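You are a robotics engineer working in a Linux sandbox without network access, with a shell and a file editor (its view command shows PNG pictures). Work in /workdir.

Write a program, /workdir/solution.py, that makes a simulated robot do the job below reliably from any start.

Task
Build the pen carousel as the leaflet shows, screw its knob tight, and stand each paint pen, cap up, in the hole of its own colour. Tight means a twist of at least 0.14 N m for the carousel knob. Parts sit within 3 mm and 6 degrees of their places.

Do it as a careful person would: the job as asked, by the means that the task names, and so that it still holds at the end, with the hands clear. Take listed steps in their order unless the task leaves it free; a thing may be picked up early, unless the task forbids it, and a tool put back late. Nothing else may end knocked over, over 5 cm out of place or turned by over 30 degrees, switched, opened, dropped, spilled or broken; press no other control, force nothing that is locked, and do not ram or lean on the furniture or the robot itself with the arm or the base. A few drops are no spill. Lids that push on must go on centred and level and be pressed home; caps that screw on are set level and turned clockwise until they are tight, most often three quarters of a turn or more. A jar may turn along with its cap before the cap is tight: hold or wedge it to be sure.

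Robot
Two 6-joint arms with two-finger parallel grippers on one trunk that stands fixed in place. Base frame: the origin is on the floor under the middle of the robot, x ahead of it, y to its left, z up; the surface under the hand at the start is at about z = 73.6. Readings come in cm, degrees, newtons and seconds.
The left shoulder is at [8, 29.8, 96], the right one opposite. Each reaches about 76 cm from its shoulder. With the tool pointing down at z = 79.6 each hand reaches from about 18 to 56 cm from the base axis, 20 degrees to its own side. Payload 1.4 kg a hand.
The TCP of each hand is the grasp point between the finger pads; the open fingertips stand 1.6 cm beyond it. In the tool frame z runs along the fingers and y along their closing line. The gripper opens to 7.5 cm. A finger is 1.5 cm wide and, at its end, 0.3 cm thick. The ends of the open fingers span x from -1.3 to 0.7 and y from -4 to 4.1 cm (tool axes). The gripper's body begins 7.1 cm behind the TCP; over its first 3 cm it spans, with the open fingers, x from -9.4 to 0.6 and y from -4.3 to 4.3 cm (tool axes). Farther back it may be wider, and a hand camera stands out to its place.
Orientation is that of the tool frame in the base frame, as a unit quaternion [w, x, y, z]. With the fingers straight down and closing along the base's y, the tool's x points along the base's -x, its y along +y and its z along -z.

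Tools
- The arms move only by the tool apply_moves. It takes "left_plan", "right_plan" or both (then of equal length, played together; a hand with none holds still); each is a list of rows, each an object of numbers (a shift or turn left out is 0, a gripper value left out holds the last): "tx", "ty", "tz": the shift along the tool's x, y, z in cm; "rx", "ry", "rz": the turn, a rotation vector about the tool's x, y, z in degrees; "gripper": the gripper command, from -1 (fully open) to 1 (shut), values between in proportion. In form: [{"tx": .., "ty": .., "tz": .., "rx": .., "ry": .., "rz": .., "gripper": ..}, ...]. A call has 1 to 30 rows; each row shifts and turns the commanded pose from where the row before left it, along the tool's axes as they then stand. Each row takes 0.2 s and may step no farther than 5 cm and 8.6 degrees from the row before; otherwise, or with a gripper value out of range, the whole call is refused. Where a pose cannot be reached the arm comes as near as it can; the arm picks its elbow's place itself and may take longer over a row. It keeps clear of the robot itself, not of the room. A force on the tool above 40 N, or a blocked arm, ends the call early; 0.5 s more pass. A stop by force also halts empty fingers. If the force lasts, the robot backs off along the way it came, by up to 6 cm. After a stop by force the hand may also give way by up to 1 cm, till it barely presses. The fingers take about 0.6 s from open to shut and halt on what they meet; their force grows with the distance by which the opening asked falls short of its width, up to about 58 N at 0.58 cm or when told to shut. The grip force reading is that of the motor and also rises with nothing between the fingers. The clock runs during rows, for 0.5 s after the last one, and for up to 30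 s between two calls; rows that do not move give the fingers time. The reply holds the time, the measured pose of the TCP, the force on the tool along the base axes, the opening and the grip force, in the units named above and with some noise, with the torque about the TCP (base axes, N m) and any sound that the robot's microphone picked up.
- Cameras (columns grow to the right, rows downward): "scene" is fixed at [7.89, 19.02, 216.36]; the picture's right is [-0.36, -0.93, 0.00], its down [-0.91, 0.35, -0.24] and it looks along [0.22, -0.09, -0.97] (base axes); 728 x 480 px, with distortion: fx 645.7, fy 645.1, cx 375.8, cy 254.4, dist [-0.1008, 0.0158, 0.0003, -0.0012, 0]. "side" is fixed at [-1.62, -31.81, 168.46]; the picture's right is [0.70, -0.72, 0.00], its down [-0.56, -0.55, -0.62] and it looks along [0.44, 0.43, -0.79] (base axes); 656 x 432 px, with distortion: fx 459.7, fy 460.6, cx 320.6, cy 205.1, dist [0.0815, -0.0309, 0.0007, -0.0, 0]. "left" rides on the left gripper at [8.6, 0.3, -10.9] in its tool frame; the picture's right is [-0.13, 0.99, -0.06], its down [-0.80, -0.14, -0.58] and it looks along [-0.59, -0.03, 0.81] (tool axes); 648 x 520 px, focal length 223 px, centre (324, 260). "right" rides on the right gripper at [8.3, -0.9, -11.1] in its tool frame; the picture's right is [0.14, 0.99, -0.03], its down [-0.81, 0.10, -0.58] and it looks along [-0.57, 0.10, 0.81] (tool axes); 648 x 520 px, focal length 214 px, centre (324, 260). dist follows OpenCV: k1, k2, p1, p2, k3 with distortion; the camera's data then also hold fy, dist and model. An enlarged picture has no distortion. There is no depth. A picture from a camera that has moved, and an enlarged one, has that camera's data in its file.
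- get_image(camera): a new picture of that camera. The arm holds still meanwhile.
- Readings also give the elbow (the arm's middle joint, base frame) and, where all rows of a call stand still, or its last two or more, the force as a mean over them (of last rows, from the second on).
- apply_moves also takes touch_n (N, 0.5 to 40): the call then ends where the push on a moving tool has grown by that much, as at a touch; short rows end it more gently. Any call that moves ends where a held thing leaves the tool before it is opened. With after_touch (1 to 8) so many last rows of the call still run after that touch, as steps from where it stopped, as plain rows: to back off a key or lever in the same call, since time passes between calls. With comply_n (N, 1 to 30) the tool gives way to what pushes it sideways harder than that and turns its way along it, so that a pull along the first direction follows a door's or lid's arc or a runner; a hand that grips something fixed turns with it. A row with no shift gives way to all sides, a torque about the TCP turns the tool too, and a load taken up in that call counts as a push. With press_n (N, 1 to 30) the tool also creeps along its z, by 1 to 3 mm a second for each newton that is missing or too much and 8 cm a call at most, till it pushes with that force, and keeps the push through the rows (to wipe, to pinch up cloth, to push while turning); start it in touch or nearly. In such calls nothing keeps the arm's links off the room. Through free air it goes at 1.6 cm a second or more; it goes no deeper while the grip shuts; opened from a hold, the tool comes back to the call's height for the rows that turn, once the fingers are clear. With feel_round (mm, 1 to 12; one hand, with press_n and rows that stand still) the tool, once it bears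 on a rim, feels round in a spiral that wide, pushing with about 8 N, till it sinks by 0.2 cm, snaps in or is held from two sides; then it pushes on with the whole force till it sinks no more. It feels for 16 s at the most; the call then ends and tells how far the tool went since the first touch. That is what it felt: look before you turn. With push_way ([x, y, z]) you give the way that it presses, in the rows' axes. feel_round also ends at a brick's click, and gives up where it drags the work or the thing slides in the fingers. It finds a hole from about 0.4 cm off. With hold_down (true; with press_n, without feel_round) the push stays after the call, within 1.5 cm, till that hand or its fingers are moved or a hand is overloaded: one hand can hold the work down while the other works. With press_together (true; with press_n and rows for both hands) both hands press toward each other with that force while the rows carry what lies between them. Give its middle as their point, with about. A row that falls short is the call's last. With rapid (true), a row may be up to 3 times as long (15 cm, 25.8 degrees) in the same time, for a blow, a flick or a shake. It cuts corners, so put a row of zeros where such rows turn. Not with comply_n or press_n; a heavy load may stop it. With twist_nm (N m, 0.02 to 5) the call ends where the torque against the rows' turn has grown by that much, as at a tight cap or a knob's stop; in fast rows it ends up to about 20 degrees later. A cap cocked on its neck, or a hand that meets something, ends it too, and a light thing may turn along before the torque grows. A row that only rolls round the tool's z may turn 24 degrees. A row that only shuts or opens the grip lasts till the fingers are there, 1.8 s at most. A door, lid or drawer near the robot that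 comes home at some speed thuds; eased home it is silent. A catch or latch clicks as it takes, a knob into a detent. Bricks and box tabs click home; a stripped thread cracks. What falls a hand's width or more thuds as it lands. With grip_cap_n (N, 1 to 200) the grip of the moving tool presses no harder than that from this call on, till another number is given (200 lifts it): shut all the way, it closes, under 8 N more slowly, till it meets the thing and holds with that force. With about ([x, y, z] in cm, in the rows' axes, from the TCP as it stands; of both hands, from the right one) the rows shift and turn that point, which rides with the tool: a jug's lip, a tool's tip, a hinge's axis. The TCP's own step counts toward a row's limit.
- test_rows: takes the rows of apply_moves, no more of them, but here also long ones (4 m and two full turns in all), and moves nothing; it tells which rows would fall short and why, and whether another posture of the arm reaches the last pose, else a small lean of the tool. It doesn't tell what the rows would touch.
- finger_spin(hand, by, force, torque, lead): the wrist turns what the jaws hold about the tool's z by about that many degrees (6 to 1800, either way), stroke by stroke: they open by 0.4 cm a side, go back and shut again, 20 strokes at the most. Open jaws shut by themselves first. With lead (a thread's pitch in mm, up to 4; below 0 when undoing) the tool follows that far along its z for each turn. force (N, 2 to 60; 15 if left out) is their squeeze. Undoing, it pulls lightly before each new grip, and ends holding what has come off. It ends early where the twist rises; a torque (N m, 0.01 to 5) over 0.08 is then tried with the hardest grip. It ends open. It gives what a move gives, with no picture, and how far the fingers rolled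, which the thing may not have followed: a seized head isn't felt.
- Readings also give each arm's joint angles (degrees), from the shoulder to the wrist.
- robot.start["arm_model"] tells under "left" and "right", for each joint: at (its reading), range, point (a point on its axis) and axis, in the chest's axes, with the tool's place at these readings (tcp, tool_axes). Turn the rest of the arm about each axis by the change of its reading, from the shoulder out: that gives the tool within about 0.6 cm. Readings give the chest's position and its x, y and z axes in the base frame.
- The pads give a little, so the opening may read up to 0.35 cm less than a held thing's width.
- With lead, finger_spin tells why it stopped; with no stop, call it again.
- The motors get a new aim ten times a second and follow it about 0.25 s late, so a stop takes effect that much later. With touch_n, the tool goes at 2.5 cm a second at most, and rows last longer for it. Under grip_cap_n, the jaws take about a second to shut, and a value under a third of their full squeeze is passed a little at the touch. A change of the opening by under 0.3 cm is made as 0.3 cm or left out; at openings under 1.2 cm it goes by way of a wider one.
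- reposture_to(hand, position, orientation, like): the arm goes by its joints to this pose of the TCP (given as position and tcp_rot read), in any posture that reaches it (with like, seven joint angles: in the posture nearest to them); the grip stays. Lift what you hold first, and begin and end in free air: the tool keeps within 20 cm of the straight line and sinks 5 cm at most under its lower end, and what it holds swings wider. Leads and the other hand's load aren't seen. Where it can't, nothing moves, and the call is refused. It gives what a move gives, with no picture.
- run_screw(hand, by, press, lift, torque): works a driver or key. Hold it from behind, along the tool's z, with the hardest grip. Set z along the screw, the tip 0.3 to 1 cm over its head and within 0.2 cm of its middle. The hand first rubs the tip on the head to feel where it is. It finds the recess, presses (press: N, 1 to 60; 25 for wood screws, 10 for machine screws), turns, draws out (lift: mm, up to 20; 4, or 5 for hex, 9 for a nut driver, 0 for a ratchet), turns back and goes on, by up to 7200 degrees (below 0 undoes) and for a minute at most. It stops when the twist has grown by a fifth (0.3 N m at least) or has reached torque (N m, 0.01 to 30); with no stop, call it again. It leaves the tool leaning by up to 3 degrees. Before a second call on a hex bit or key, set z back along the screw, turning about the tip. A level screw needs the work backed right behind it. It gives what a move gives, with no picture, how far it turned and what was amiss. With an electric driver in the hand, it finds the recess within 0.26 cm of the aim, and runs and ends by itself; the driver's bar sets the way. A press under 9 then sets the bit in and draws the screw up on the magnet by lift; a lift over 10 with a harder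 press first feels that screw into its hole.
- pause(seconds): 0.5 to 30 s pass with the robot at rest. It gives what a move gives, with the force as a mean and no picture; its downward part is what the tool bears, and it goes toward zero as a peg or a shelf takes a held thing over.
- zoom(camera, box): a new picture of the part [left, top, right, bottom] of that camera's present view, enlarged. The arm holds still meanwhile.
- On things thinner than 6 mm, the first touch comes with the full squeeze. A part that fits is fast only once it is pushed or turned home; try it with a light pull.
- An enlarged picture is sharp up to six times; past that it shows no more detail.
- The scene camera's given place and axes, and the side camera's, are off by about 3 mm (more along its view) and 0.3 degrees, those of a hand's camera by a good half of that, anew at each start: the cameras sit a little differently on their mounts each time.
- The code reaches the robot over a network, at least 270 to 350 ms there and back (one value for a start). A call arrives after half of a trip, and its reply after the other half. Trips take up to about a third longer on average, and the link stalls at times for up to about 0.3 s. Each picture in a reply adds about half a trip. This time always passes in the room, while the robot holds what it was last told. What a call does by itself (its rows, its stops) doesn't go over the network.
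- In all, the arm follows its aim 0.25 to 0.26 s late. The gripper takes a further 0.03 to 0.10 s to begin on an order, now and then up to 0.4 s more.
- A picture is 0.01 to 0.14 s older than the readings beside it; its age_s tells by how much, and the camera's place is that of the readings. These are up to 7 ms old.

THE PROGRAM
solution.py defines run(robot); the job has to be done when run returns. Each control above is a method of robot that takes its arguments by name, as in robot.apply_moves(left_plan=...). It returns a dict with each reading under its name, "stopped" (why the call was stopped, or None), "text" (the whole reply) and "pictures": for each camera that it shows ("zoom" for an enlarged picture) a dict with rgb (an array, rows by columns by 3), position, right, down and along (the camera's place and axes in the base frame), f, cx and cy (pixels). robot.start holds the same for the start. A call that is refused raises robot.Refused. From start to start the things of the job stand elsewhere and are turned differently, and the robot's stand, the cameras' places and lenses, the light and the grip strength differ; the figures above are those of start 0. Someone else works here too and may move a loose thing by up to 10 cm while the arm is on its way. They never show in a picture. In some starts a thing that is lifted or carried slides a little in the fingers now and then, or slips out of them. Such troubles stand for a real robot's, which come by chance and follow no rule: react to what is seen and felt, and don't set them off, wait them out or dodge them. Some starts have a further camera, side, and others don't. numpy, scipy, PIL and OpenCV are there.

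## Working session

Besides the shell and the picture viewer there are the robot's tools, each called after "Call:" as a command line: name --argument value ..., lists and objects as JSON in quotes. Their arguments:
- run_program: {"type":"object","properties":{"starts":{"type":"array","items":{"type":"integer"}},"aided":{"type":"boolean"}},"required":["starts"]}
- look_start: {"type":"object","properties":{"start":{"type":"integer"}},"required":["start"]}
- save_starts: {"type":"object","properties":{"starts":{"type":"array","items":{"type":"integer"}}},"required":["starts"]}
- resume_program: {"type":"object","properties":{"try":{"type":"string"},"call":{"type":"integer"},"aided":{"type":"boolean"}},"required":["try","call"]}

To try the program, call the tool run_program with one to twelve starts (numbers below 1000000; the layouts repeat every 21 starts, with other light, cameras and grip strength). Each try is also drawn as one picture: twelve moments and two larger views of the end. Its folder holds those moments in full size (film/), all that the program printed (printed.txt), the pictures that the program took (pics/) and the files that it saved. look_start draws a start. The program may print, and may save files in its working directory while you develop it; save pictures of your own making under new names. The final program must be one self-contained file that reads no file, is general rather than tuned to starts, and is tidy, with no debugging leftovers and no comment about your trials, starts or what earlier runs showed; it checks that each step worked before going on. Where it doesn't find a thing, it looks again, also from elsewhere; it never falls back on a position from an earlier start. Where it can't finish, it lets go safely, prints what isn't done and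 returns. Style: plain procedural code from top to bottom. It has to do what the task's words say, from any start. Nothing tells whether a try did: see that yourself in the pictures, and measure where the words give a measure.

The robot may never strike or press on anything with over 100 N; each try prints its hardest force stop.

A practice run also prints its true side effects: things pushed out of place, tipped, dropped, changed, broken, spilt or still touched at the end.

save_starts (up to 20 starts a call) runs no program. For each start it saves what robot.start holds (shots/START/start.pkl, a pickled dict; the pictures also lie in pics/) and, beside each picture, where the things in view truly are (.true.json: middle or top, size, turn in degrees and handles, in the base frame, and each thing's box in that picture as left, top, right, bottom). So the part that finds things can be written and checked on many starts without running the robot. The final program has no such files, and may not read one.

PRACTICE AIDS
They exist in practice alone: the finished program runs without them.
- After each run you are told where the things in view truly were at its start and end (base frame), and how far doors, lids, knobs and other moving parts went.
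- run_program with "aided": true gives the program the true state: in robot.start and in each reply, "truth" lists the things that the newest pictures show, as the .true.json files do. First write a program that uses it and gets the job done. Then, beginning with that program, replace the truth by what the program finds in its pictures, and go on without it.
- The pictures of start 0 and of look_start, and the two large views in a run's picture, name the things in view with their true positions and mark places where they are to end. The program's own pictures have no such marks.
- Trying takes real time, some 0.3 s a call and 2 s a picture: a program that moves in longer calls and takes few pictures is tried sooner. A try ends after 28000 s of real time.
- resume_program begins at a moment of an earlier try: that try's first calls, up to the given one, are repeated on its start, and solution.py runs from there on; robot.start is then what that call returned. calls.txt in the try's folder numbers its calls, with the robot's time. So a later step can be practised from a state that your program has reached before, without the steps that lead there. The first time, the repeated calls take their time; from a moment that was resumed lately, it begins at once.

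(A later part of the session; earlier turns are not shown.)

```bash
cd /workdir && ls runs | tail -8 && cat runs/016_start0/log.txt | cut -c1-220 | head -80
```

```text
S33
S34
S35
S36
S37
S38
S39
S40
[1 v-1]   !! None {"left joints allow a turn about the tool's z of": [120.0, -120.0]}
[2 v-1]   !! None {"right joints allow a turn about the tool's z of": [120.0, -130.0]}
[13 v9]   !! None {"left joints allow a turn about the tool's z of": [120.0, -120.0]}
[15 v10]   !! None {"left joints allow a turn about the tool's z of": [150.0, -90.0]}
[17 v11]   !! None {"left joints allow a turn about the tool's z of": [90.0, -150.0]}
[19 v12]   !! None {"left joints allow a turn about the tool's z of": [80.0, -170.0]}
[22 v14]   !! None {"left joints allow a turn about the tool's z of": [130.0, -110.0]}
[24 v15]   !! None {"left joints allow a turn about the tool's z of": [150.0, -100.0]}
[26 v16]   !! None {"left joints allow a turn about the tool's z of": [110.0, -130.0]}
[28 v17]   !! None {"left joints allow a turn about the tool's z of": [160.0, -80.0]}
[30 v18]   !! None {"left joints allow a turn about the tool's z of": [120.0, -120.0]}
[33 v20]   !! None {"left joints allow a turn about the tool's z of": [90.0, -150.0]}
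[35 v21]   !! None {"left joints allow a turn about the tool's z of": [190.0, -60.0]}
[37 v22]   !! None {"left joints allow a turn about the tool's z of": [100.0, -140.0]}
[39 v23]   !! None {"left joints allow a turn about the tool's z of": [120.0, -120.0]}
[40 v23]   !! None {"right joints allow a turn about the tool's z of": [130.0, -130.0]}
[42 v24]   !! None {"right joints allow a turn about the tool's z of": [90.0, -160.0]}
[44 v25]   !! None {"right joints allow a turn about the tool's z of": [150.0, -90.0]}
[46 v26]   !! None {"right joints allow a turn about the tool's z of": [170.0, -80.0]}
[49 v28]   !! None {"right joints allow a turn about the tool's z of": [110.0, -130.0]}
[51 v29]   !! None {"right joints allow a turn about the tool's z of": [90.0, -150.0]}
[53 v30]   !! None {"right joints allow a turn about the tool's z of": [130.0, -110.0]}
[55 v31]   !! None {"right joints allow a turn about the tool's z of": [80.0, -150.0]}
[57 v32]   !! None {"right joints allow a turn about the tool's z of": [120.0, -120.0]}
[60 v34]   !! None {"right joints allow a turn about the tool's z of": [150.0, -90.0]}
[62 v35]   !! None {"right joints allow a turn about the tool's z of": [70.0, -170.0]}
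[64 v36]   !! None {"right joints allow a turn about the tool's z of": [140.0, -100.0]}
[66 v37]   !! None {"right joints allow a turn about the tool's z of": [120.0, -120.0]}
[66 v37] bundle miss 0.3 934
[66 v37] survey True (array([46.18, 10.73, 74.72,  0.14,  0.38, -9.6 ]), np.float64(0.999), array([13.8, 40.7, 19.6, 40.7]), [])
[66 v37] BRING thrust bearing home_sites
[66 v37]  plan ('right', 45, 0.0, 1.3, 'base', array([46.19, 10.73, 76.32]))
[67 v37]   !! None {"right joints allow a turn about the tool's z of": [130.0, -130.0]}
[68 v37]   !! None {"right joints allow a turn about the tool's z of": [120.0, -120.0]}
[70 v38]   !! None {"right joints allow a turn about the tool's z of": [120.0, -120.0]}
[71 v39]   sighted thrust bearing r [0.72 0.74] moved [ 0.01  0.1  -0.14] [0.45 0.26 0.  ] truth d[-0.33  0.35 -0.04] tilt 0
[72 v39]   !! None {"right joints allow a turn about the tool's z of": [120.0, -120.0]}
[73 v39]   !! None {"right joints allow a turn about the tool's z of": [120.0, -120.0]}
[74 v39]   !! None {"right joints allow a turn about the tool's z of": [120.0, -120.0]}
[75 v39]   !! None {"right joints allow a turn about the tool's z of": [120.0, -120.0]}
[76 v39]   !! None {"right joints allow a turn about the tool's z of": [120.0, -120.0]}
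[77 v40]   grip [0.44 0.41] moved [-0.13  0.06 -0.23] [-3.56  2.71 -0.87] gap 2.86 truth d[-0.39  0.54 -0.5 ] tilt 1
[78 v40]   !! None {"right joints allow a turn about the tool's z of": [120.0, -110.0]}
[79 v41]   grip [0.37 0.41] moved [-0.18  0.13  0.01] [-2.4   0.48 -0.18] gap 2.86 truth d[-0.49  0.63 -0.39] tilt 2
[80 v41]   !! None {"right joints allow a turn about the tool's z of": [120.0, -110.0]}
[81 v41]   !! None {"right joints allow a turn about the tool's z of": [120.0, -110.0]}
[82 v41]   !! None {"right joints allow a turn about the tool's z of": [120.0, -110.0]}
[83 v41]   !! stopped in row 4 (right hand): the force on the tool changed by as much as was asked; the commanded pose now lies on the row's line, as far along as the tool got {"right joints allow a turn about the tool's
[84 v41]   !! None {"right joints allow a turn about the tool's z of": [120.0, -110.0]}
[85 v41]   !! stopped in row 4 (right hand): the force on the tool changed by as much as was asked; the commanded pose now lies on the row's line, as far along as the tool got {"right joints allow a turn about the tool's
[86 v41]   !! None {"right joints allow a turn about the tool's z of": [120.0, -110.0]}
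[87 v41]   !! None {"right joints allow a turn about the tool's z of": [120.0, -110.0]}
[88 v41]   !! None {"right joints allow a turn about the tool's z of": [120.0, -110.0]}
[88 v41]   STUCK 7 [-0.16  0.12  3.81]
[89 v41]   !! None {"right joints allow a turn about the tool's z of": [120.0, -110.0]}
[90 v41]   !! None {"right joints allow a turn about the tool's z of": [120.0, -120.0]}
[91 v41]   !! None {"right joints allow a turn about the tool's z of": [120.0, -120.0]}
[92 v42]   grip [0.44 0.43] moved [-0.03 -0.13  0.18] [-0.36  7.63 -4.39] gap 2.86 truth d[-0.52  0.6  -0.33] tilt 4
[93 v42]   !! None {"right joints allow a turn about the tool's z of": [110.0, -120.0]}
[94 v43]   grip [0.45 0.44] moved [ 0.14  0.12 -0.01] [-1.85 -0.15 -1.28] gap 2.86 truth d[-0.24  0.75 -0.36] tilt 9
[95 v43]   !! None {"right joints allow a turn about the tool's z of": [110.0, -120.0]}
[96 v44]   grip [0.45 0.44] moved [ 0.04  0.18 -0.01] [-2.86  0.06 -1.17] gap 2.86 truth d[-0.15  0.83 -0.31] tilt 9
[97 v44]   !! None {"right joints allow a turn about the tool's z of": [110.0, -120.0]}
[98 v44]   !! None {"right joints allow a turn about the tool's z of": [110.0, -120.0]}
[99 v44]   !! None {"right joints allow a turn about the tool's z of": [110.0, -120.0]}
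[100 v44]   !! None {"right joints allow a turn about the tool's z of": [110.0, -120.0]}
[101 v44]   !! None {"right joints allow a turn about the tool's z of": [110.0, -120.0]}
[102 v44]   !! None {"right joints allow a turn about the tool's z of": [110.0, -120.0]}
[103 v44]   !! stopped in row 5 (right hand): the force on the tool changed by as much as was asked; the commanded pose now lies on the row's line, as far along as the tool got {"right joints allow a turn about the tool'
[104 v44]   !! None {"right joints allow a turn about the tool's z of": [110.0, -120.0]}
[104 v44]   STUCK 6 [0.11 0.56 9.57]
[105 v44]   !! None {"right joints allow a turn about the tool's z of": [110.0, -120.0]}
[106 v44]   !! None {"right joints allow a turn about the tool's z of": [120.0, -120.0]}
[107 v45]   grip [0.53 0.52] moved [-0.05 -0.15  0.17] [-0.29 -1.02 -0.12] gap 2.86 truth d[-0.37  0.73 -0.13] tilt 3
[108 v45]   !! None {"right joints allow a turn about the tool's z of": [120.0, -120.0]}
[109 v46]   grip [0.51 0.5 ] moved [ 0.08  0.05 -0.01] [-2.03 -0.22 -1.76] gap 2.86 truth d[-0.27  0.77 -0.15] tilt 2
[110 v46]   !! None {"right joints allow a turn about the tool's z of": [120.0, -120.0]}
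[111 v46]   !! None {"right joints allow a turn about the tool's z of": [120.0, -120.0]}
[112 v46]   !! None {"right joints allow a turn about the tool's z of": [120.0, -120.0]}
[113 v46]   !! None {"right joints allow a turn about the tool's z of": [120.0, -120.0]}
```

```bash
cd /workdir && wc -l src/*.py dev/common.py && cat src/80_handle.py
```

```text
   22 src/00_head.py
  152 src/10_geom.py
  101 src/20_motion.py
   58 src/25_gripper.py
  122 src/30_pictures.py
  160 src/40_calib.py
  146 src/50_shapes.py
   53 src/55_parts.py
  277 src/60_find.py
  193 src/70_plan.py
  136 src/75_survey.py
  168 src/80_handle.py
   85 src/85_knob.py
   39 src/88_run.py
   78 dev/common.py
 1790 total


# ---------------------------------------------------------------- picking up and putting down

def rise(job, hand, height, step=2.0):
    glide(job, hand, [raised(job, hand, aim_of(job, hand), height)], step)


def let_go(job, hand):
    set_fingers(job, hand, gap(job, hand) + 0.9)
    rise(job, hand, 5)


def reach_down(job, hand, tool):
    """Brings the open fingers down round a thing; tells whether nothing was in their way."""
    glide(job, hand, [lifted(tool, 2.8), lifted(tool, 0.1)], 1.0, touch_n=6)
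    if tool_now(job, hand)[2, 3] < tool[2, 3] + 0.6:
        settle(job, hand, tool, 0.1)
        return True
    rise(job, hand, 4)
    return False


def pick_up(job, hold):
    """Takes a close look at a thing, grips it and lifts it a little; tells whether the hand then holds it."""
    hand, name, planned = hold.hand, hold.name, hold.tool @ hold.grip
    opening = min(width_of(job, name) + np.clip(hold.room + 0.4, 0.8, 2), WIDE_OPEN)
    if not (park(job, OTHER[hand]) and travel(job, hand, raised(job, hand, hold.tool, 8.5), opening)):
        return False
    guess = spun_like(planned, job.poses.pop(name))
    views = [close_view(job, hand, name, guess)]
    glide(job, hand, [lifted(hold.tool, 3.3)], 1.5)
    views.append(close_view(job, hand, name, guess))
    tilt, spin = (0.7, 4 * (name == "colour wheel")) if guess[2, 2] > 0.998 else (5, 5)
    pose = sighted(job, name, [guess], views, [0.35, 0.35, 0.2, tilt, tilt, spin, 0])
    if pose is None:
        return False
    tool = spun_like(pose, planned) @ inv(hold.grip)
    if not reach_down(job, hand, tool):
        return False
    hold.grip = inv(tool_now(job, hand)) @ pose
    set_fingers(job, hand, 0, grip_cap_n=GRIP_FORCE)
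    if not holding(job, hold):
        let_go(job, hand)
        return False
    rise(job, hand, 4, 0.8)
    return holding(job, hold)


def measure_grip(job, load, view, spreads):
    """Sees how a thing sits in the fingers, which may be off by each of these spreads (cm, degrees) along the pads."""
    back = inv(tool_now(job, load.hand))
    view = altered(view, pose=back @ view.pose, hands=[(np.eye(4), gap(job, load.hand))])
    screens, spin = [(shape, back @ pose) for shape, pose in screens_for(job, load.name)], 1.5 + (load.name == "colour wheel")
    fits = [locate(SHAPES[load.name], [load.grip], job.scale, [view], [slide, 0.1, slide, spin, pivot, spin, 0], screens)
            for slide, pivot in spreads]
    to_beat = 0.22
    for fit in fits:
        if fit.found[0] > to_beat:
            load.grip, to_beat = fit.pose, fit.found[0] + 0.08


def lower(job, hand, tool, foot):
    """Lowers the tool to a pose, wiggling the foot of its load in where it catches; tells whether it got there."""
    catches = 0
    for step in range(9):
        left = apply(tool, foot) - apply(tool_now(job, hand), foot)
        if left[2] > -0.2 - 0.04 * step:
            return True
        if catches == 3 or gap(job, hand) < 0.5:
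            break
        down, before = min(-left[2], 1.6 * (1 + step - catches)), tool_now(job, hand)[2, 3]
        nudge(job, hand, [0.6 * left[0], 0.6 * left[1], -down], 0.4, touch_n=5)
        if before - tool_now(job, hand)[2, 3] < down - 0.55:
            catches += 1
            spiral = (0.2 + 0.2 * catches) * np.sin(np.linspace(0, np.pi, 25))[:, None] * heading(45.0 * np.arange(25))
            send(job, hand, shift(spiral - 0.6 * UP) @ read_pose(job.reply, hand))
    return False


def carry_over(job, load, site):
    """Carries a thing to above a site and sees how it sits by then; gives the hold for setting it down, or None."""
    for _ in range(3):
        hold = best_holds(job, load.hand, load.name, site, load.grip[None])[0]
        if hold.cost == np.inf or not travel(job, load.hand, lifted(hold.tool, site.clear), load=load):
            return None
        view = close_view(job, load.hand, load.name, tool_now(job, load.hand) @ load.grip)
        measure_grip(job, load, view, [(0.1, 3), (0.5, 10)])
        if norm((load.grip - hold.grip)[:3, 3]) < 0.8 and angle_between(load.grip[:3, 2], hold.grip[:3, 2]) < 6:
            break
    return hold


def set_in(job, load, site):
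    """Brings a thing into a site without letting go; tells whether it got there."""
    hand, hold = load.hand, carry_over(job, load, site)
    if hold is None:
        return False
    target, axis = hold.tool @ hold.grip, job.base[:3, 2]

    def tool_above(height):
        return shift(height * axis) @ spun_like(target, tool_now(job, hand) @ load.grip) @ inv(load.grip)

    glide(job, hand, [tool_above(site.clear - 0.5), tool_above(site.entry + 0.6)], 1.0, touch_n=6)
    if site.holder:
        view = look_at(job, hand, site.pose[:3, 3] + site.entry * axis, 2.5 + job.scale * SHAPES[load.name].radius)
        measure_grip(job, load, view, [(0.06, 1), (0.3, 5)])
    if site.holder == "colour wheel":
        wheel = job.poses[site.holder]
        seen = sighted(job, site.holder, [wheel], [view], [0.1, 0.1, 0.05, 0, 0, 1.5, 0])
        if seen is not None:
            target = seen @ inv(wheel) @ target
            site.pose = note_wheel(job, seen) @ site.pose
    settle(job, hand, tool_above(site.entry + 0.6), 0.06 if site.holder else 0.3, load.grip[:3, 3])
    return lower(job, hand, tool_above(hold.early + 0.05), load.grip[:3, 3])


def put_down(job, load, site):
    """Sets a thing down at a site or, failing that, at a spare one; lets go and sees where it then is."""
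    hand, name = load.hand, load.name
    for attempt in range(7):
        if attempt > 2:
            site = min(spare_sites(job, name), default=site,
                       key=lambda spare: best_holds(job, hand, name, spare, load.grip[None])[0].cost + RANDOM.uniform())
        if set_in(job, load, site) or not holding(job, load):
            break
        rise(job, hand, 2)
    if name == "knob" and site.holder and holding(job, load):
        start_thread(job, hand)
    released = tool_now(job, hand) @ load.grip
    guesses = [spun_like(site.pose, released), released]
    let_go(job, hand)
    slide, spin = (0.08, 0) if site.holder else (0.4, 5)
    for height in (0, 4):
        rise(job, hand, height) if height else None
        view = close_view(job, hand, name, guesses[0])
        pose = sighted(job, name, guesses, [view], [slide, slide, 0.25, 1, 1, 6 if name == "colour wheel" else spin, 0])
        if pose is not None:
            job.poses[name] = pose
            break


def bring(job, name, sites_of):
    """Puts a thing at one of the sites that a function lists for it; tells whether it was seen there in the end."""
    searches, aside = 0, []
    for job.setbacks in range(12):
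        if name not in job.poses:
            searches += 1
            search(job, name, searches > 1)
            if name not in job.poses and searches > 3:
                break
            continue
        goals, pose = sites_of(job, name), job.poses[name]
        for goal in goals:
            if norm((pose - goal.pose)[:3, 3]) < 0.55 and angle_between(pose[:3, 2], goal.pose[:3, 2]) < 5:
                job.poses[name] = spun_like(goal.pose, pose)
                return all(bring(job, pen, rack_sites) for pen in aside)
        hold, site = plan_move(job, name, goals)
        if hold is None:
            pens = [pen for pen in PENS if pen in job.poses and name in SEATS and norm((job.poses[pen] - pose)[:2, 3]) < 15]
            aside += sorted(pens, key=lambda pen: norm((job.poses[pen] - pose)[:2, 3]))[:1]
            if not (pens and bring(job, aside[-1], wheel_sites)):
                del job.poses[name]
        elif pick_up(job, hold):
            searches = 0
            motion = follow_wheel(job) if site.holder == "colour wheel" else None
            put_down(job, hold, site if motion is None else site_at(job, name, motion @ site.pose, site.holder, site.entry, site.slack))
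    return False
```

```bash
cd /workdir && cat dev/common.py && cat src/00_head.py src/10_geom.py src/20_motion.py src/25_gripper.py
```

```text
# ---- dev helpers
import pickle, time, faulthandler, resource, os, traceback
np.set_printoptions(precision=2, suppress=True, linewidth=200)
try: resource.setrlimit(resource.RLIMIT_CPU, (900, 920))
except ValueError: pass
_fh = open('hang.txt', 'w')
def watchdog(seconds): faulthandler.dump_traceback_later(seconds, exit=True, file=_fh)
watchdog(6000)
DEV = SimpleNamespace(calls=0, views=0, truth={}, t0=time.time(), job=None)
def log(*a):
    with open('log.txt', 'a') as f: print(f'[{DEV.calls} v{DEV.views - 1}]', *[round(float(x), 2) if isinstance(x, (float, np.floating)) else x for x in a], file=f)
class Proxy:
    def __init__(s, robot): s.r = robot; s.start = robot.start; s.Refused = robot.Refused
    def __getattr__(s, name):
        def call(**kw):
            r = getattr(s.r, name)(**kw); DEV.calls += 1
            for t in r.get('truth') or []: DEV.truth[t['name'].replace(' paint', '')] = dict(t, at=DEV.calls)
            if 'left_position' in r:
                with open('moves.txt', 'a') as f:
                    for h in SIDE:
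                        if h + '_plan' in kw or kw.get('hand') == h:
                            more = {k: v for k, v in r.items() if not k.startswith(('left_', 'right_', 'chest')) and k not in ('t', 'text', 'pictures', 'stopped', 'truth')}
                            print(DEV.calls, h[0], len(kw.get(h + '_plan', [])), {k: v for k, v in kw.items() if 'plan' not in k} or '', r[h + '_position'], 'lag', (DEV.job.command[h] - read_pose(r, h))[:3, 3], 'F', r.get(h + '_mean force', r[h + '_force']), 'M', r[h + '_wrist_torque'], 'gap', r[h + '_finger_gap'], r[h + '_gripper_force'], r['stopped'] or '', more or '', file=f)
                            if r['stopped'] or more: log('  !!', r['stopped'], more)
            return r
        return call
_take_view = take_view
def take_view(job, camera, box=None):
    view = _take_view(job, camera, box)
    d = dict(vars(view)); d['rgb'] = cv2.imencode('.jpg', view.rgb[..., ::-1], [cv2.IMWRITE_JPEG_QUALITY, 97, cv2.IMWRITE_JPEG_SAMPLING_FACTOR, cv2.IMWRITE_JPEG_SAMPLING_FACTOR_444])[1]; d['tag'] = DEV.calls; d['truth'] = dict(DEV.truth)
    with open('views.pkl', 'ab') as f: pickle.dump(d, f)
    view.index = DEV.views; DEV.views += 1
    return view
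def checkpoint(job, name):
    with open('cps.pkl', 'ab') as f: pickle.dump(({k: v for k, v in vars(job).items() if k not in ('robot', 'lenses', 'reply')}, DEV.calls, name), f)
def restore(robot, run, call):
    job = SimpleNamespace(robot=Proxy(robot), lenses=pickle.load(open(f'/workdir/runs/{run}/lenses.pkl', 'rb')), reply=robot.start); DEV.job = job
    pickle.dump(job.lenses, open('lenses.pkl', 'wb'))
    with open(f'/workdir/runs/{run}/cps.pkl', 'rb') as f:
        for _ in range(1000):
            d, DEV.calls, name = pickle.load(f)
            if DEV.calls == call: vars(job).update(d); return job
def vs_truth(name, pose):
    t = DEV.truth.get(name)
    return f"truth d{middle_of(DEV.job, name, pose) - t['centre']} tilt {t['tilt']}" if t and t['at'] == DEV.calls else ''
def spy(after=None, before=None):
    def deco(name):
        f = globals()[name]
        def g(*a, **k):
            pre = before(*a, **k) if before else None
            r = f(*a, **k)
            if after: after(r, pre, *a, **k)
            return r
        globals()[name] = g
    return deco
def _lean(g): return round(np.degrees(np.arctan2(-g[0, 2], -g[2, 2])))
def _new(job, pre, robot): job.robot = Proxy(robot); DEV.job = job; pickle.dump(job.lenses, open('lenses.pkl', 'wb'))
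spy(_new)('new_job')
DEV.fits = []
spy(lambda r, pre, *a, **k: DEV.fits.append(r))('locate')
spy(lambda r, pre, *a: log('bundle miss', r[1], len(a[2])))('adjust_bundle')
spy(lambda r, pre, job: (checkpoint(job, 'survey'), log('survey', r, r and (to_six(job.base), round(job.scale, 3), job.mat_edges, [n for n in [*SEATS, *PENS] if n not in job.poses]))))('survey')
spy(lambda r, pre, job, n, f: log('done' if r else 'FAILED', n, 'tries', job.setbacks, 'cpu', time.process_time(), 'wall', time.time() - DEV.t0, 'MB', resource.getrusage(0).ru_maxrss // 1000),
    lambda job, n, f: (checkpoint(job, n), log('BRING', n, f.__name__)))('bring')
spy(lambda r, pre, job, n, goals: log(' plan', r[0] and (r[0].hand, _lean(r[0].grip), round(float(r[0].cost), 1), round(float(r[0].room), 1), r[1].holder, r[1].pose[:3, 3])))('plan_move')
spy(lambda r, pre, job, n, guesses, views, spread: log('  sighted' if r is not None else '  UNSEEN', n, views[-1].camera[0], DEV.fits[-1].found, 'moved', middle_of(job, n, DEV.fits[-1].pose) - middle_of(job, n, guesses[0]), to_six(inv(guesses[0]) @ DEV.fits[-1].pose)[3:], vs_truth(n, DEV.fits[-1].pose)))('sighted')
spy(lambda r, pre, job, load, view, spreads: log('  grip', np.array([f.found[0] for f in DEV.fits[-2:]]), 'moved', (tool_now(job, load.hand) @ (load.grip - pre))[:3, 3], to_six(load.grip @ inv(pre))[3:], 'gap', gap(job, load.hand), vs_truth(load.name, tool_now(job, load.hand) @ load.grip)), lambda job, load, *a: load.grip)('measure_grip')
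spy(lambda r, pre, job, hand, tool, foot: log('  lowered' if r else '  STUCK', DEV.calls - pre, apply(tool_now(job, hand), foot) - apply(tool, foot)), lambda *a: DEV.calls)('lower')
spy(lambda r, pre, job, hand, tool: r or log('  BLOCKED', (tool_now(job, hand) - tool)[:3, 3]))('reach_down')
spy(lambda r, pre, *a, **k: r or log('  NO TRAVEL'))('travel')
spy(lambda r, pre, job, hold: r or log('  NO PICK gap', gap(job, hold.hand)))('pick_up')
spy(lambda r, pre, job, n, thorough: log(' SEARCH', n, thorough, n in job.poses and (job.poses[n][:3, 3], job.poses[n][:3, 2], vs_truth(n, job.poses[n]))), lambda job, n, t: checkpoint(job, 'search'))('search')
spy(lambda r, pre, job, hand, stroke, force: log('  final twist', r, force))('final_twist')
spy(lambda r, pre, job: log('tightened', r, DEV.calls - pre[1]), lambda job: (checkpoint(job, 'tighten'), DEV.calls))('tighten')
spy(lambda r, pre, job: log('  wheel turned', None if r is None else to_six(r)[5]))('follow_wheel')
spy(lambda r, pre, job: (checkpoint(job, 'end'), log('END', r)))('do_job')
"""Builds the pen carousel, screws its knob tight and stands the twelve paint pens in it.

Lengths are in cm and angles in degrees. A pose is a 4 x 4 matrix. The state of the job lives in one
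namespace, `job`, that the functions hand to each other.
"""
from types import SimpleNamespace

import cv2
import numpy as np
from scipy.optimize import linear_sum_assignment
from scipy.spatial import ConvexHull

cv2.setNumThreads(1)

SIDE = {"left": 1, "right": -1}
OTHER = {"left": "right", "right": "left"}
UP = np.array([0.0, 0.0, 1.0])
WIDE_OPEN = 7.5
TABLE_Z = 73.8  # roughly; the cameras measure the true height
GRIP_FORCE = 20  # N
TIGHT = 0.14  # N m
RANDOM = np.random.default_rng(0)


# ---------------------------------------------------------------- poses and arm kinematics

TOOL_DOWN = np.diag([-1.0, 1.0, -1.0, 1.0])
JOINT_LOW = np.array([-140.0, -85.0, -70.0, -174.0, -84.0, -114.0])
JOINT_HIGH = np.array([140.0, 115.0, 80.0, -4.0, 84.0, 114.0])


def norm(v):
    return np.linalg.norm(v, axis=-1)


def unit(v):
    return v / np.maximum(norm(v), 1e-12)[..., None]


def wrap(angle):
    return (angle + 180) % 360 - 180


def heading(angle):
    a = np.radians(angle)
    return np.stack([np.cos(a), np.sin(a), 0 * a], -1)


def bearing_of(v):
    return np.degrees(np.arctan2(v[..., 1], v[..., 0]))


def grid(xs, ys):
    return np.dstack([*np.meshgrid(xs, ys), np.zeros((len(ys), len(xs)))])


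def shift(v):
    v = np.asarray(v, float)
    pose = np.tile(np.eye(4), v.shape[:-1] + (1, 1))
    pose[..., :3, 3] = v
    return pose


def turn(axis, angle):
    i, j = {"x": (1, 2), "y": (2, 0), "z": (0, 1)}[axis]
    a = np.radians(angle)
    pose = np.tile(np.eye(4), np.shape(a) + (1, 1))
    pose[..., i, i] = pose[..., j, j] = np.cos(a)
    pose[..., j, i] = np.sin(a)
    pose[..., i, j] = -np.sin(a)
    return pose


def to_pose(six):
    """The pose for a shift and a rotation vector."""
    pose = shift(six[:3])
    pose[:3, :3] = cv2.Rodrigues(np.radians(np.asarray(six[3:6], float)))[0]
    return pose


def to_six(pose):
    return np.r_[pose[:3, 3], np.degrees(cv2.Rodrigues(pose[:3, :3].copy())[0][:, 0])]


def inv(pose):
    back = shift(-(pose[..., None, :3, 3] @ pose[..., :3, :3])[..., 0, :])
    back[..., :3, :3] = np.swapaxes(pose[..., :3, :3], -1, -2)
    return back


def apply(pose, points):
    return np.asarray(points, float) @ pose[:3, :3].T + pose[:3, 3]


def apply_all(poses, points):
    return points @ np.swapaxes(poses[..., :3, :3], -1, -2) + poses[..., None, :3, 3]


def lifted(pose, height):
    return shift(np.multiply.outer(height, UP)) @ pose


def swing(a, b):
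    """The least rotation that takes direction a to direction b."""
    axis = np.cross(a, b) + 1e-9 * np.cross(a, [0.6, 0.8, 0.0])
    return to_pose(np.r_[0, 0, 0, unit(axis) * angle_between(a, b)])


def angle_between(a, b):
    return np.degrees(np.arctan2(norm(np.cross(a, b)), np.dot(a, b)))


def about(point, rotation):
    return shift(point) @ rotation @ shift(-np.asarray(point))


def spun_like(pose, model):
    """The pose of a round thing, spun about its own axis to be most like another."""
    return shift(pose[:3, 3]) @ swing(model[:3, 2], pose[:3, 2]) @ shift(-model[:3, 3]) @ model


def tool_pose(point, yaw, lean):
    """The tool at a point, closing level, its fingers leaning from straight down toward the heading yaw."""
    return shift(point) @ turn("z", yaw) @ turn("y", -np.asarray(lean)) @ TOOL_DOWN


def shoulder(hand):
    return np.array([6.0, 30.0 * SIDE[hand], 96.0])


def arm_pose(hand, joints):
    a = np.moveaxis(np.asarray(joints, float), -1, 0)
    return (shift(shoulder(hand)) @ turn("z", a[0]) @ shift([2, 0, 0]) @ turn("y", a[1]) @ shift([0, 0, 26.4])
            @ turn("y", a[2]) @ shift([24.5, 0, 6]) @ turn("y", a[3]) @ shift([0, 0, -7.4])
            @ turn("x", a[4]) @ turn("z", a[5]) @ shift([-4.4, 0, -16.63]) @ TOOL_DOWN)


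def arm_joints(hand, pose):
    """The joint angles for a tool pose; NaN where it is out of reach."""
    wrist = pose[..., :3, :] @ [-4.4, 0, -16.63, 1] - shoulder(hand)
    waist = bearing_of(wrist)
    m = turn("z", -waist) @ pose @ TOOL_DOWN
    pitch = np.arctan2(m[..., 0, 2], m[..., 2, 2])
    side = -np.arcsin(np.clip(m[..., 1, 2], -1, 1))
    roll = np.arctan2(m[..., 1, 0], m[..., 1, 1])
    out, up = norm(wrist[..., :2]) - 2 + 7.4 * np.sin(pitch), wrist[..., 2] + 7.4 * np.cos(pitch)
    upper, fore, span = 26.4, np.hypot(24.5, 6), np.hypot(out, up)
    with np.errstate(invalid="ignore"):
        elbow = np.arccos((span ** 2 - upper ** 2 - fore ** 2) / (2 * upper * fore)) - np.arctan2(24.5, 6)
        lift = np.arctan2(out, up) - np.arccos((span ** 2 + upper ** 2 - fore ** 2) / (2 * span * upper))
    return np.stack([waist, *np.degrees([lift, elbow, pitch - lift - elbow, side, roll])], -1)


def joint_room(hand, pose):
    """How many degrees the joint nearest to its limit has left at a pose; negative where out of reach."""
    joints = arm_joints(hand, pose)
    return np.nan_to_num(np.minimum(joints - JOINT_LOW, JOINT_HIGH - joints), nan=-90).min(-1)


# Prior spread of an arm's errors: base pose, joint offsets, joint gains, sag of three joints, waist play, tool pose.
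ERROR_SPREAD = np.array([0.7] * 3 + [0.8] * 3 + [1.0] * 6 + [0.15] * 6 + [0.25] * 3 + [0.04] + [0.4] * 3 + [3.0] * 3)


def true_pose(hand, errors, joints, play):
    """Where the tool truly is at these joint readings; play (-1 to 1) tells which way the waist last turned."""
    joints = np.asarray(joints, float)
    upper, fore, wrist = np.radians(np.moveaxis(np.cumsum(joints[..., 1:4], -1), -1, 0))
    on_wrist = -12 * np.sin(wrist)
    on_elbow = on_wrist + 34 * np.cos(fore) + 8 * np.sin(fore)
    load = np.stack([on_elbow / 50 + np.sin(upper), on_elbow / 50, on_wrist / 12], -1)
    bent = joints * (1 + errors[12:18] / 50) + errors[6:12]
    bent[..., 1:4] += (errors[18:21] + [0.3, 0.1, 0.3]) * load
    bent[..., 0] -= (errors[21] + 0.1) * play
    return about(shoulder(hand), to_pose(errors[:6])) @ arm_pose(hand, bent) @ to_pose(errors[22:])


# ---------------------------------------------------------------- moving

def read_pose(reply, hand):
    w, *axis = reply[hand + "_tcp_rot"]
    angle = 2 * np.degrees(np.arctan2(norm(axis), w))
    return to_pose(np.r_[reply[hand + "_position"], unit(np.array(axis)) * angle])


def take_readings(job, reply):
    job.reply = reply
    for hand in SIDE:
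        joints = arm_joints(hand, read_pose(reply, hand))
        if np.isfinite(joints).all():
            job.play[hand] = np.clip(job.play[hand] + 10 * (joints[0] - job.joints.get(hand, joints)[0]), -1, 1)
            job.joints[hand] = joints


def gap(job, hand):
    return job.reply[hand + "_finger_gap"]


def tool_now(job, hand):
    return true_pose(hand, job.errors[hand], job.joints[hand], job.play[hand])


def tool_at(job, hand, reading):
    """Where the tool truly is when the arm reads this pose."""
    return true_pose(hand, job.errors[hand], arm_joints(hand, reading), job.play[hand])


def reading_for(job, hand, pose):
    """The pose that the arm reads when its tool truly is at this one."""
    reading = pose @ inv(to_pose(job.errors[hand][22:]))
    for _ in range(3):
        reading = reading @ inv(tool_at(job, hand, reading)) @ pose
    return reading


def aim_of(job, hand):
    """The true pose that the tool has last been sent to."""
    return tool_at(job, hand, job.command[hand])


def send(job, hand, readings, opening=None, give=2.5, **options):
    """Runs a hand through a list of commanded poses; tells whether it got to within `give` of the end."""
    for first in range(0, len(readings), 30):
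        rows = []
        for pose in readings[first:first + 30]:
            rows.append(dict(zip(("tx", "ty", "tz", "rx", "ry", "rz"), to_six(inv(job.command[hand]) @ pose).round(5).tolist())))
            if opening is not None:
                rows[-1]["gripper"] = float(np.clip(1 - 2 * opening / WIDE_OPEN, -1, 1))
            job.command[hand] = pose
        take_readings(job, job.robot.apply_moves(**{hand + "_plan": rows}, **options))
        lag = to_six(inv(job.command[hand]) @ read_pose(job.reply, hand))
        if job.reply["stopped"] or max(norm(lag[:3]), norm(lag[3:]) / 5) > give:
            job.command[hand] = read_pose(job.reply, hand)
            return False
    return True


def in_steps(poses, step):
    """The way through some poses, without the first, in straight steps of at most that length."""
    steps = []
    for start, end in zip(poses, poses[1:]):
        change = to_six(inv(start) @ end)
        count = int(max(norm(change[:3]) / step, norm(change[3:]) / min(8, 6 * step))) + 1
        steps += [start @ to_pose(change * (i + 1) / count) for i in range(count)]
    return np.array(steps)


def joint_path(job, hand, start, end):
    """Poses along the way between two on which all joints turn evenly."""
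    a, b = arm_joints(hand, reading_for(job, hand, np.array([start, end])))
    coarse = arm_pose(hand, np.linspace(a, b, 9))
    length = max(norm(np.diff(coarse[:, :3, 3], axis=0)).max() / 2.7, norm(np.diff(coarse[:, :3, :3], axis=0)).max() / 0.11)
    return true_pose(hand, job.errors[hand], np.linspace(a, b, int(8 * np.nan_to_num(length)) + 2), job.play[hand])


def glide(job, hand, poses, step=3.0, **options):
    """Moves the tool in straight lines through true poses; tells whether it got to the end."""
    readings = reading_for(job, hand, np.array(poses))
    return np.isfinite(readings).all() and send(job, hand, in_steps([job.command[hand], *readings], step), **options)


def nudge(job, hand, way, step=0.5, **options):
    """Shifts the commanded pose along the base's axes."""
    return send(job, hand, in_steps([job.command[hand], shift(way) @ job.command[hand]], step), **options)


def settle(job, hand, pose, within, point=(0, 0, 0)):
    """Corrects the lag of the joints till a point of the tool is that near to its place."""
    for attempt in range(10):
        miss = apply(pose, point) - apply(tool_now(job, hand), point)
        if norm(miss * [1, 1, 0.5]) < within * (1 + attempt / 6) or not nudge(job, hand, 0.8 * miss * min(1, 0.6 / norm(miss))):
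            break


def set_fingers(job, hand, opening, **options):
    send(job, hand, [job.command[hand]] * 2, opening, **options)


# ---------------------------------------------------------------- the gripper's shape

def convex(corners):
    hull = ConvexHull(corners)
    return SimpleNamespace(corners=hull.points, faces=np.unique(hull.equations.round(4), axis=0))


def block(xs, ys, zs):
    return convex([(x, y, z) for x in xs for y in ys for z in zs])


def finger_piece(*cuts):
    """A piece of a finger between two cuts (z, least x, thickness), with y counted from its pad."""
    return convex([(x, y, z) for z, back, thick in cuts for x in (back, 0.6) for y in (0, thick)])


FINGER = [finger_piece((1.5, -0.9, 0.3), (-1.5, -3.6, 0.85)), finger_piece((-1.5, -3.6, 0.85), (-5.5, -9.4, 2.6)),
          finger_piece((-5.5, -10, 2.6), (-7.1, -10, 2.6))]
HAND_BODY = [block((-9.6, 0.7), (-4.3, 4.3), (-10.5, -6.3)), block((-7.4, -1.4), (-3, 3), (-20, -10)),
             block((-2, 10.5), (-2.1, 2.1), (-14.1, -10.5))]


def gripper_corners(opening):
    finger = np.vstack([piece.corners for piece in FINGER]) + [0, opening / 2, 0]
    return np.vstack([finger, finger * [1, -1, 1]] + [piece.corners for piece in HAND_BODY])


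def trunk_room(readings):
    """How far the hand stays from the robot's own trunk and shoulders."""
    balls = np.array([(x, side * y, z, radius) for side in (1, -1) for x, y, z, radius in
                      [(9.3, 0.3, -12.3, 1.8), (-0.4, 3.4, 0.1, 2.5), (-6.6, 2.6, -7.0, 5.3), (-0.7, 4.7, -5.2, 2.9)]])
    x, y, z = np.moveaxis(apply_all(readings, balls[:, :3]), -1, 0)
    trunk = norm(np.maximum(np.stack([x - 15.5, abs(y) - 42.2, abs(z - 81.25) - 4.05], -1), 0))
    shoulders = norm(np.stack([x - 5.7, abs(y) - 30, np.maximum(abs(z - 90.25) - 4.95, 0)], -1)) - 6
    return (np.minimum(trunk, shoulders) - balls[:, 3]).min(-1)


def gripper_distance(points, opening):
    """How far points, given in the tool's axes, lie outside the gripper."""
    mirrored = np.stack([points[..., 0], np.abs(points[..., 1]) - opening / 2, points[..., 2]], -1)
    return np.min([(p @ piece.faces[:, :3].T + piece.faces[:, 3]).max(-1)
                   for p, pieces in ((mirrored, FINGER), (points, HAND_BODY)) for piece in pieces], 0)


def behind_hands(hands, eye, points):
    """Which points a gripper hides from the eye; hands are pairs of a tool pose and an opening."""
    hidden = np.zeros(len(points), bool)
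    for tool, opening in hands:
        frames = [(shift([0, -opening / 2, 0]) @ np.diag([1, side, 1, 1]) @ inv(tool), FINGER) for side in (1, -1)]
        for frame, pieces in frames + [(inv(tool), HAND_BODY[:2])]:
            start, way = apply(frame, points), (eye - points) @ frame[:3, :3].T
            for piece in pieces:
                rate = way @ piece.faces[:, :3].T + 1e-12
                crossing = (0.12 - start @ piece.faces[:, :3].T - piece.faces[:, 3]) / rate
                hidden |= np.where(rate < 0, crossing, 0).max(1) < np.where(rate > 0, crossing, 1).min(1)
    return hidden
```

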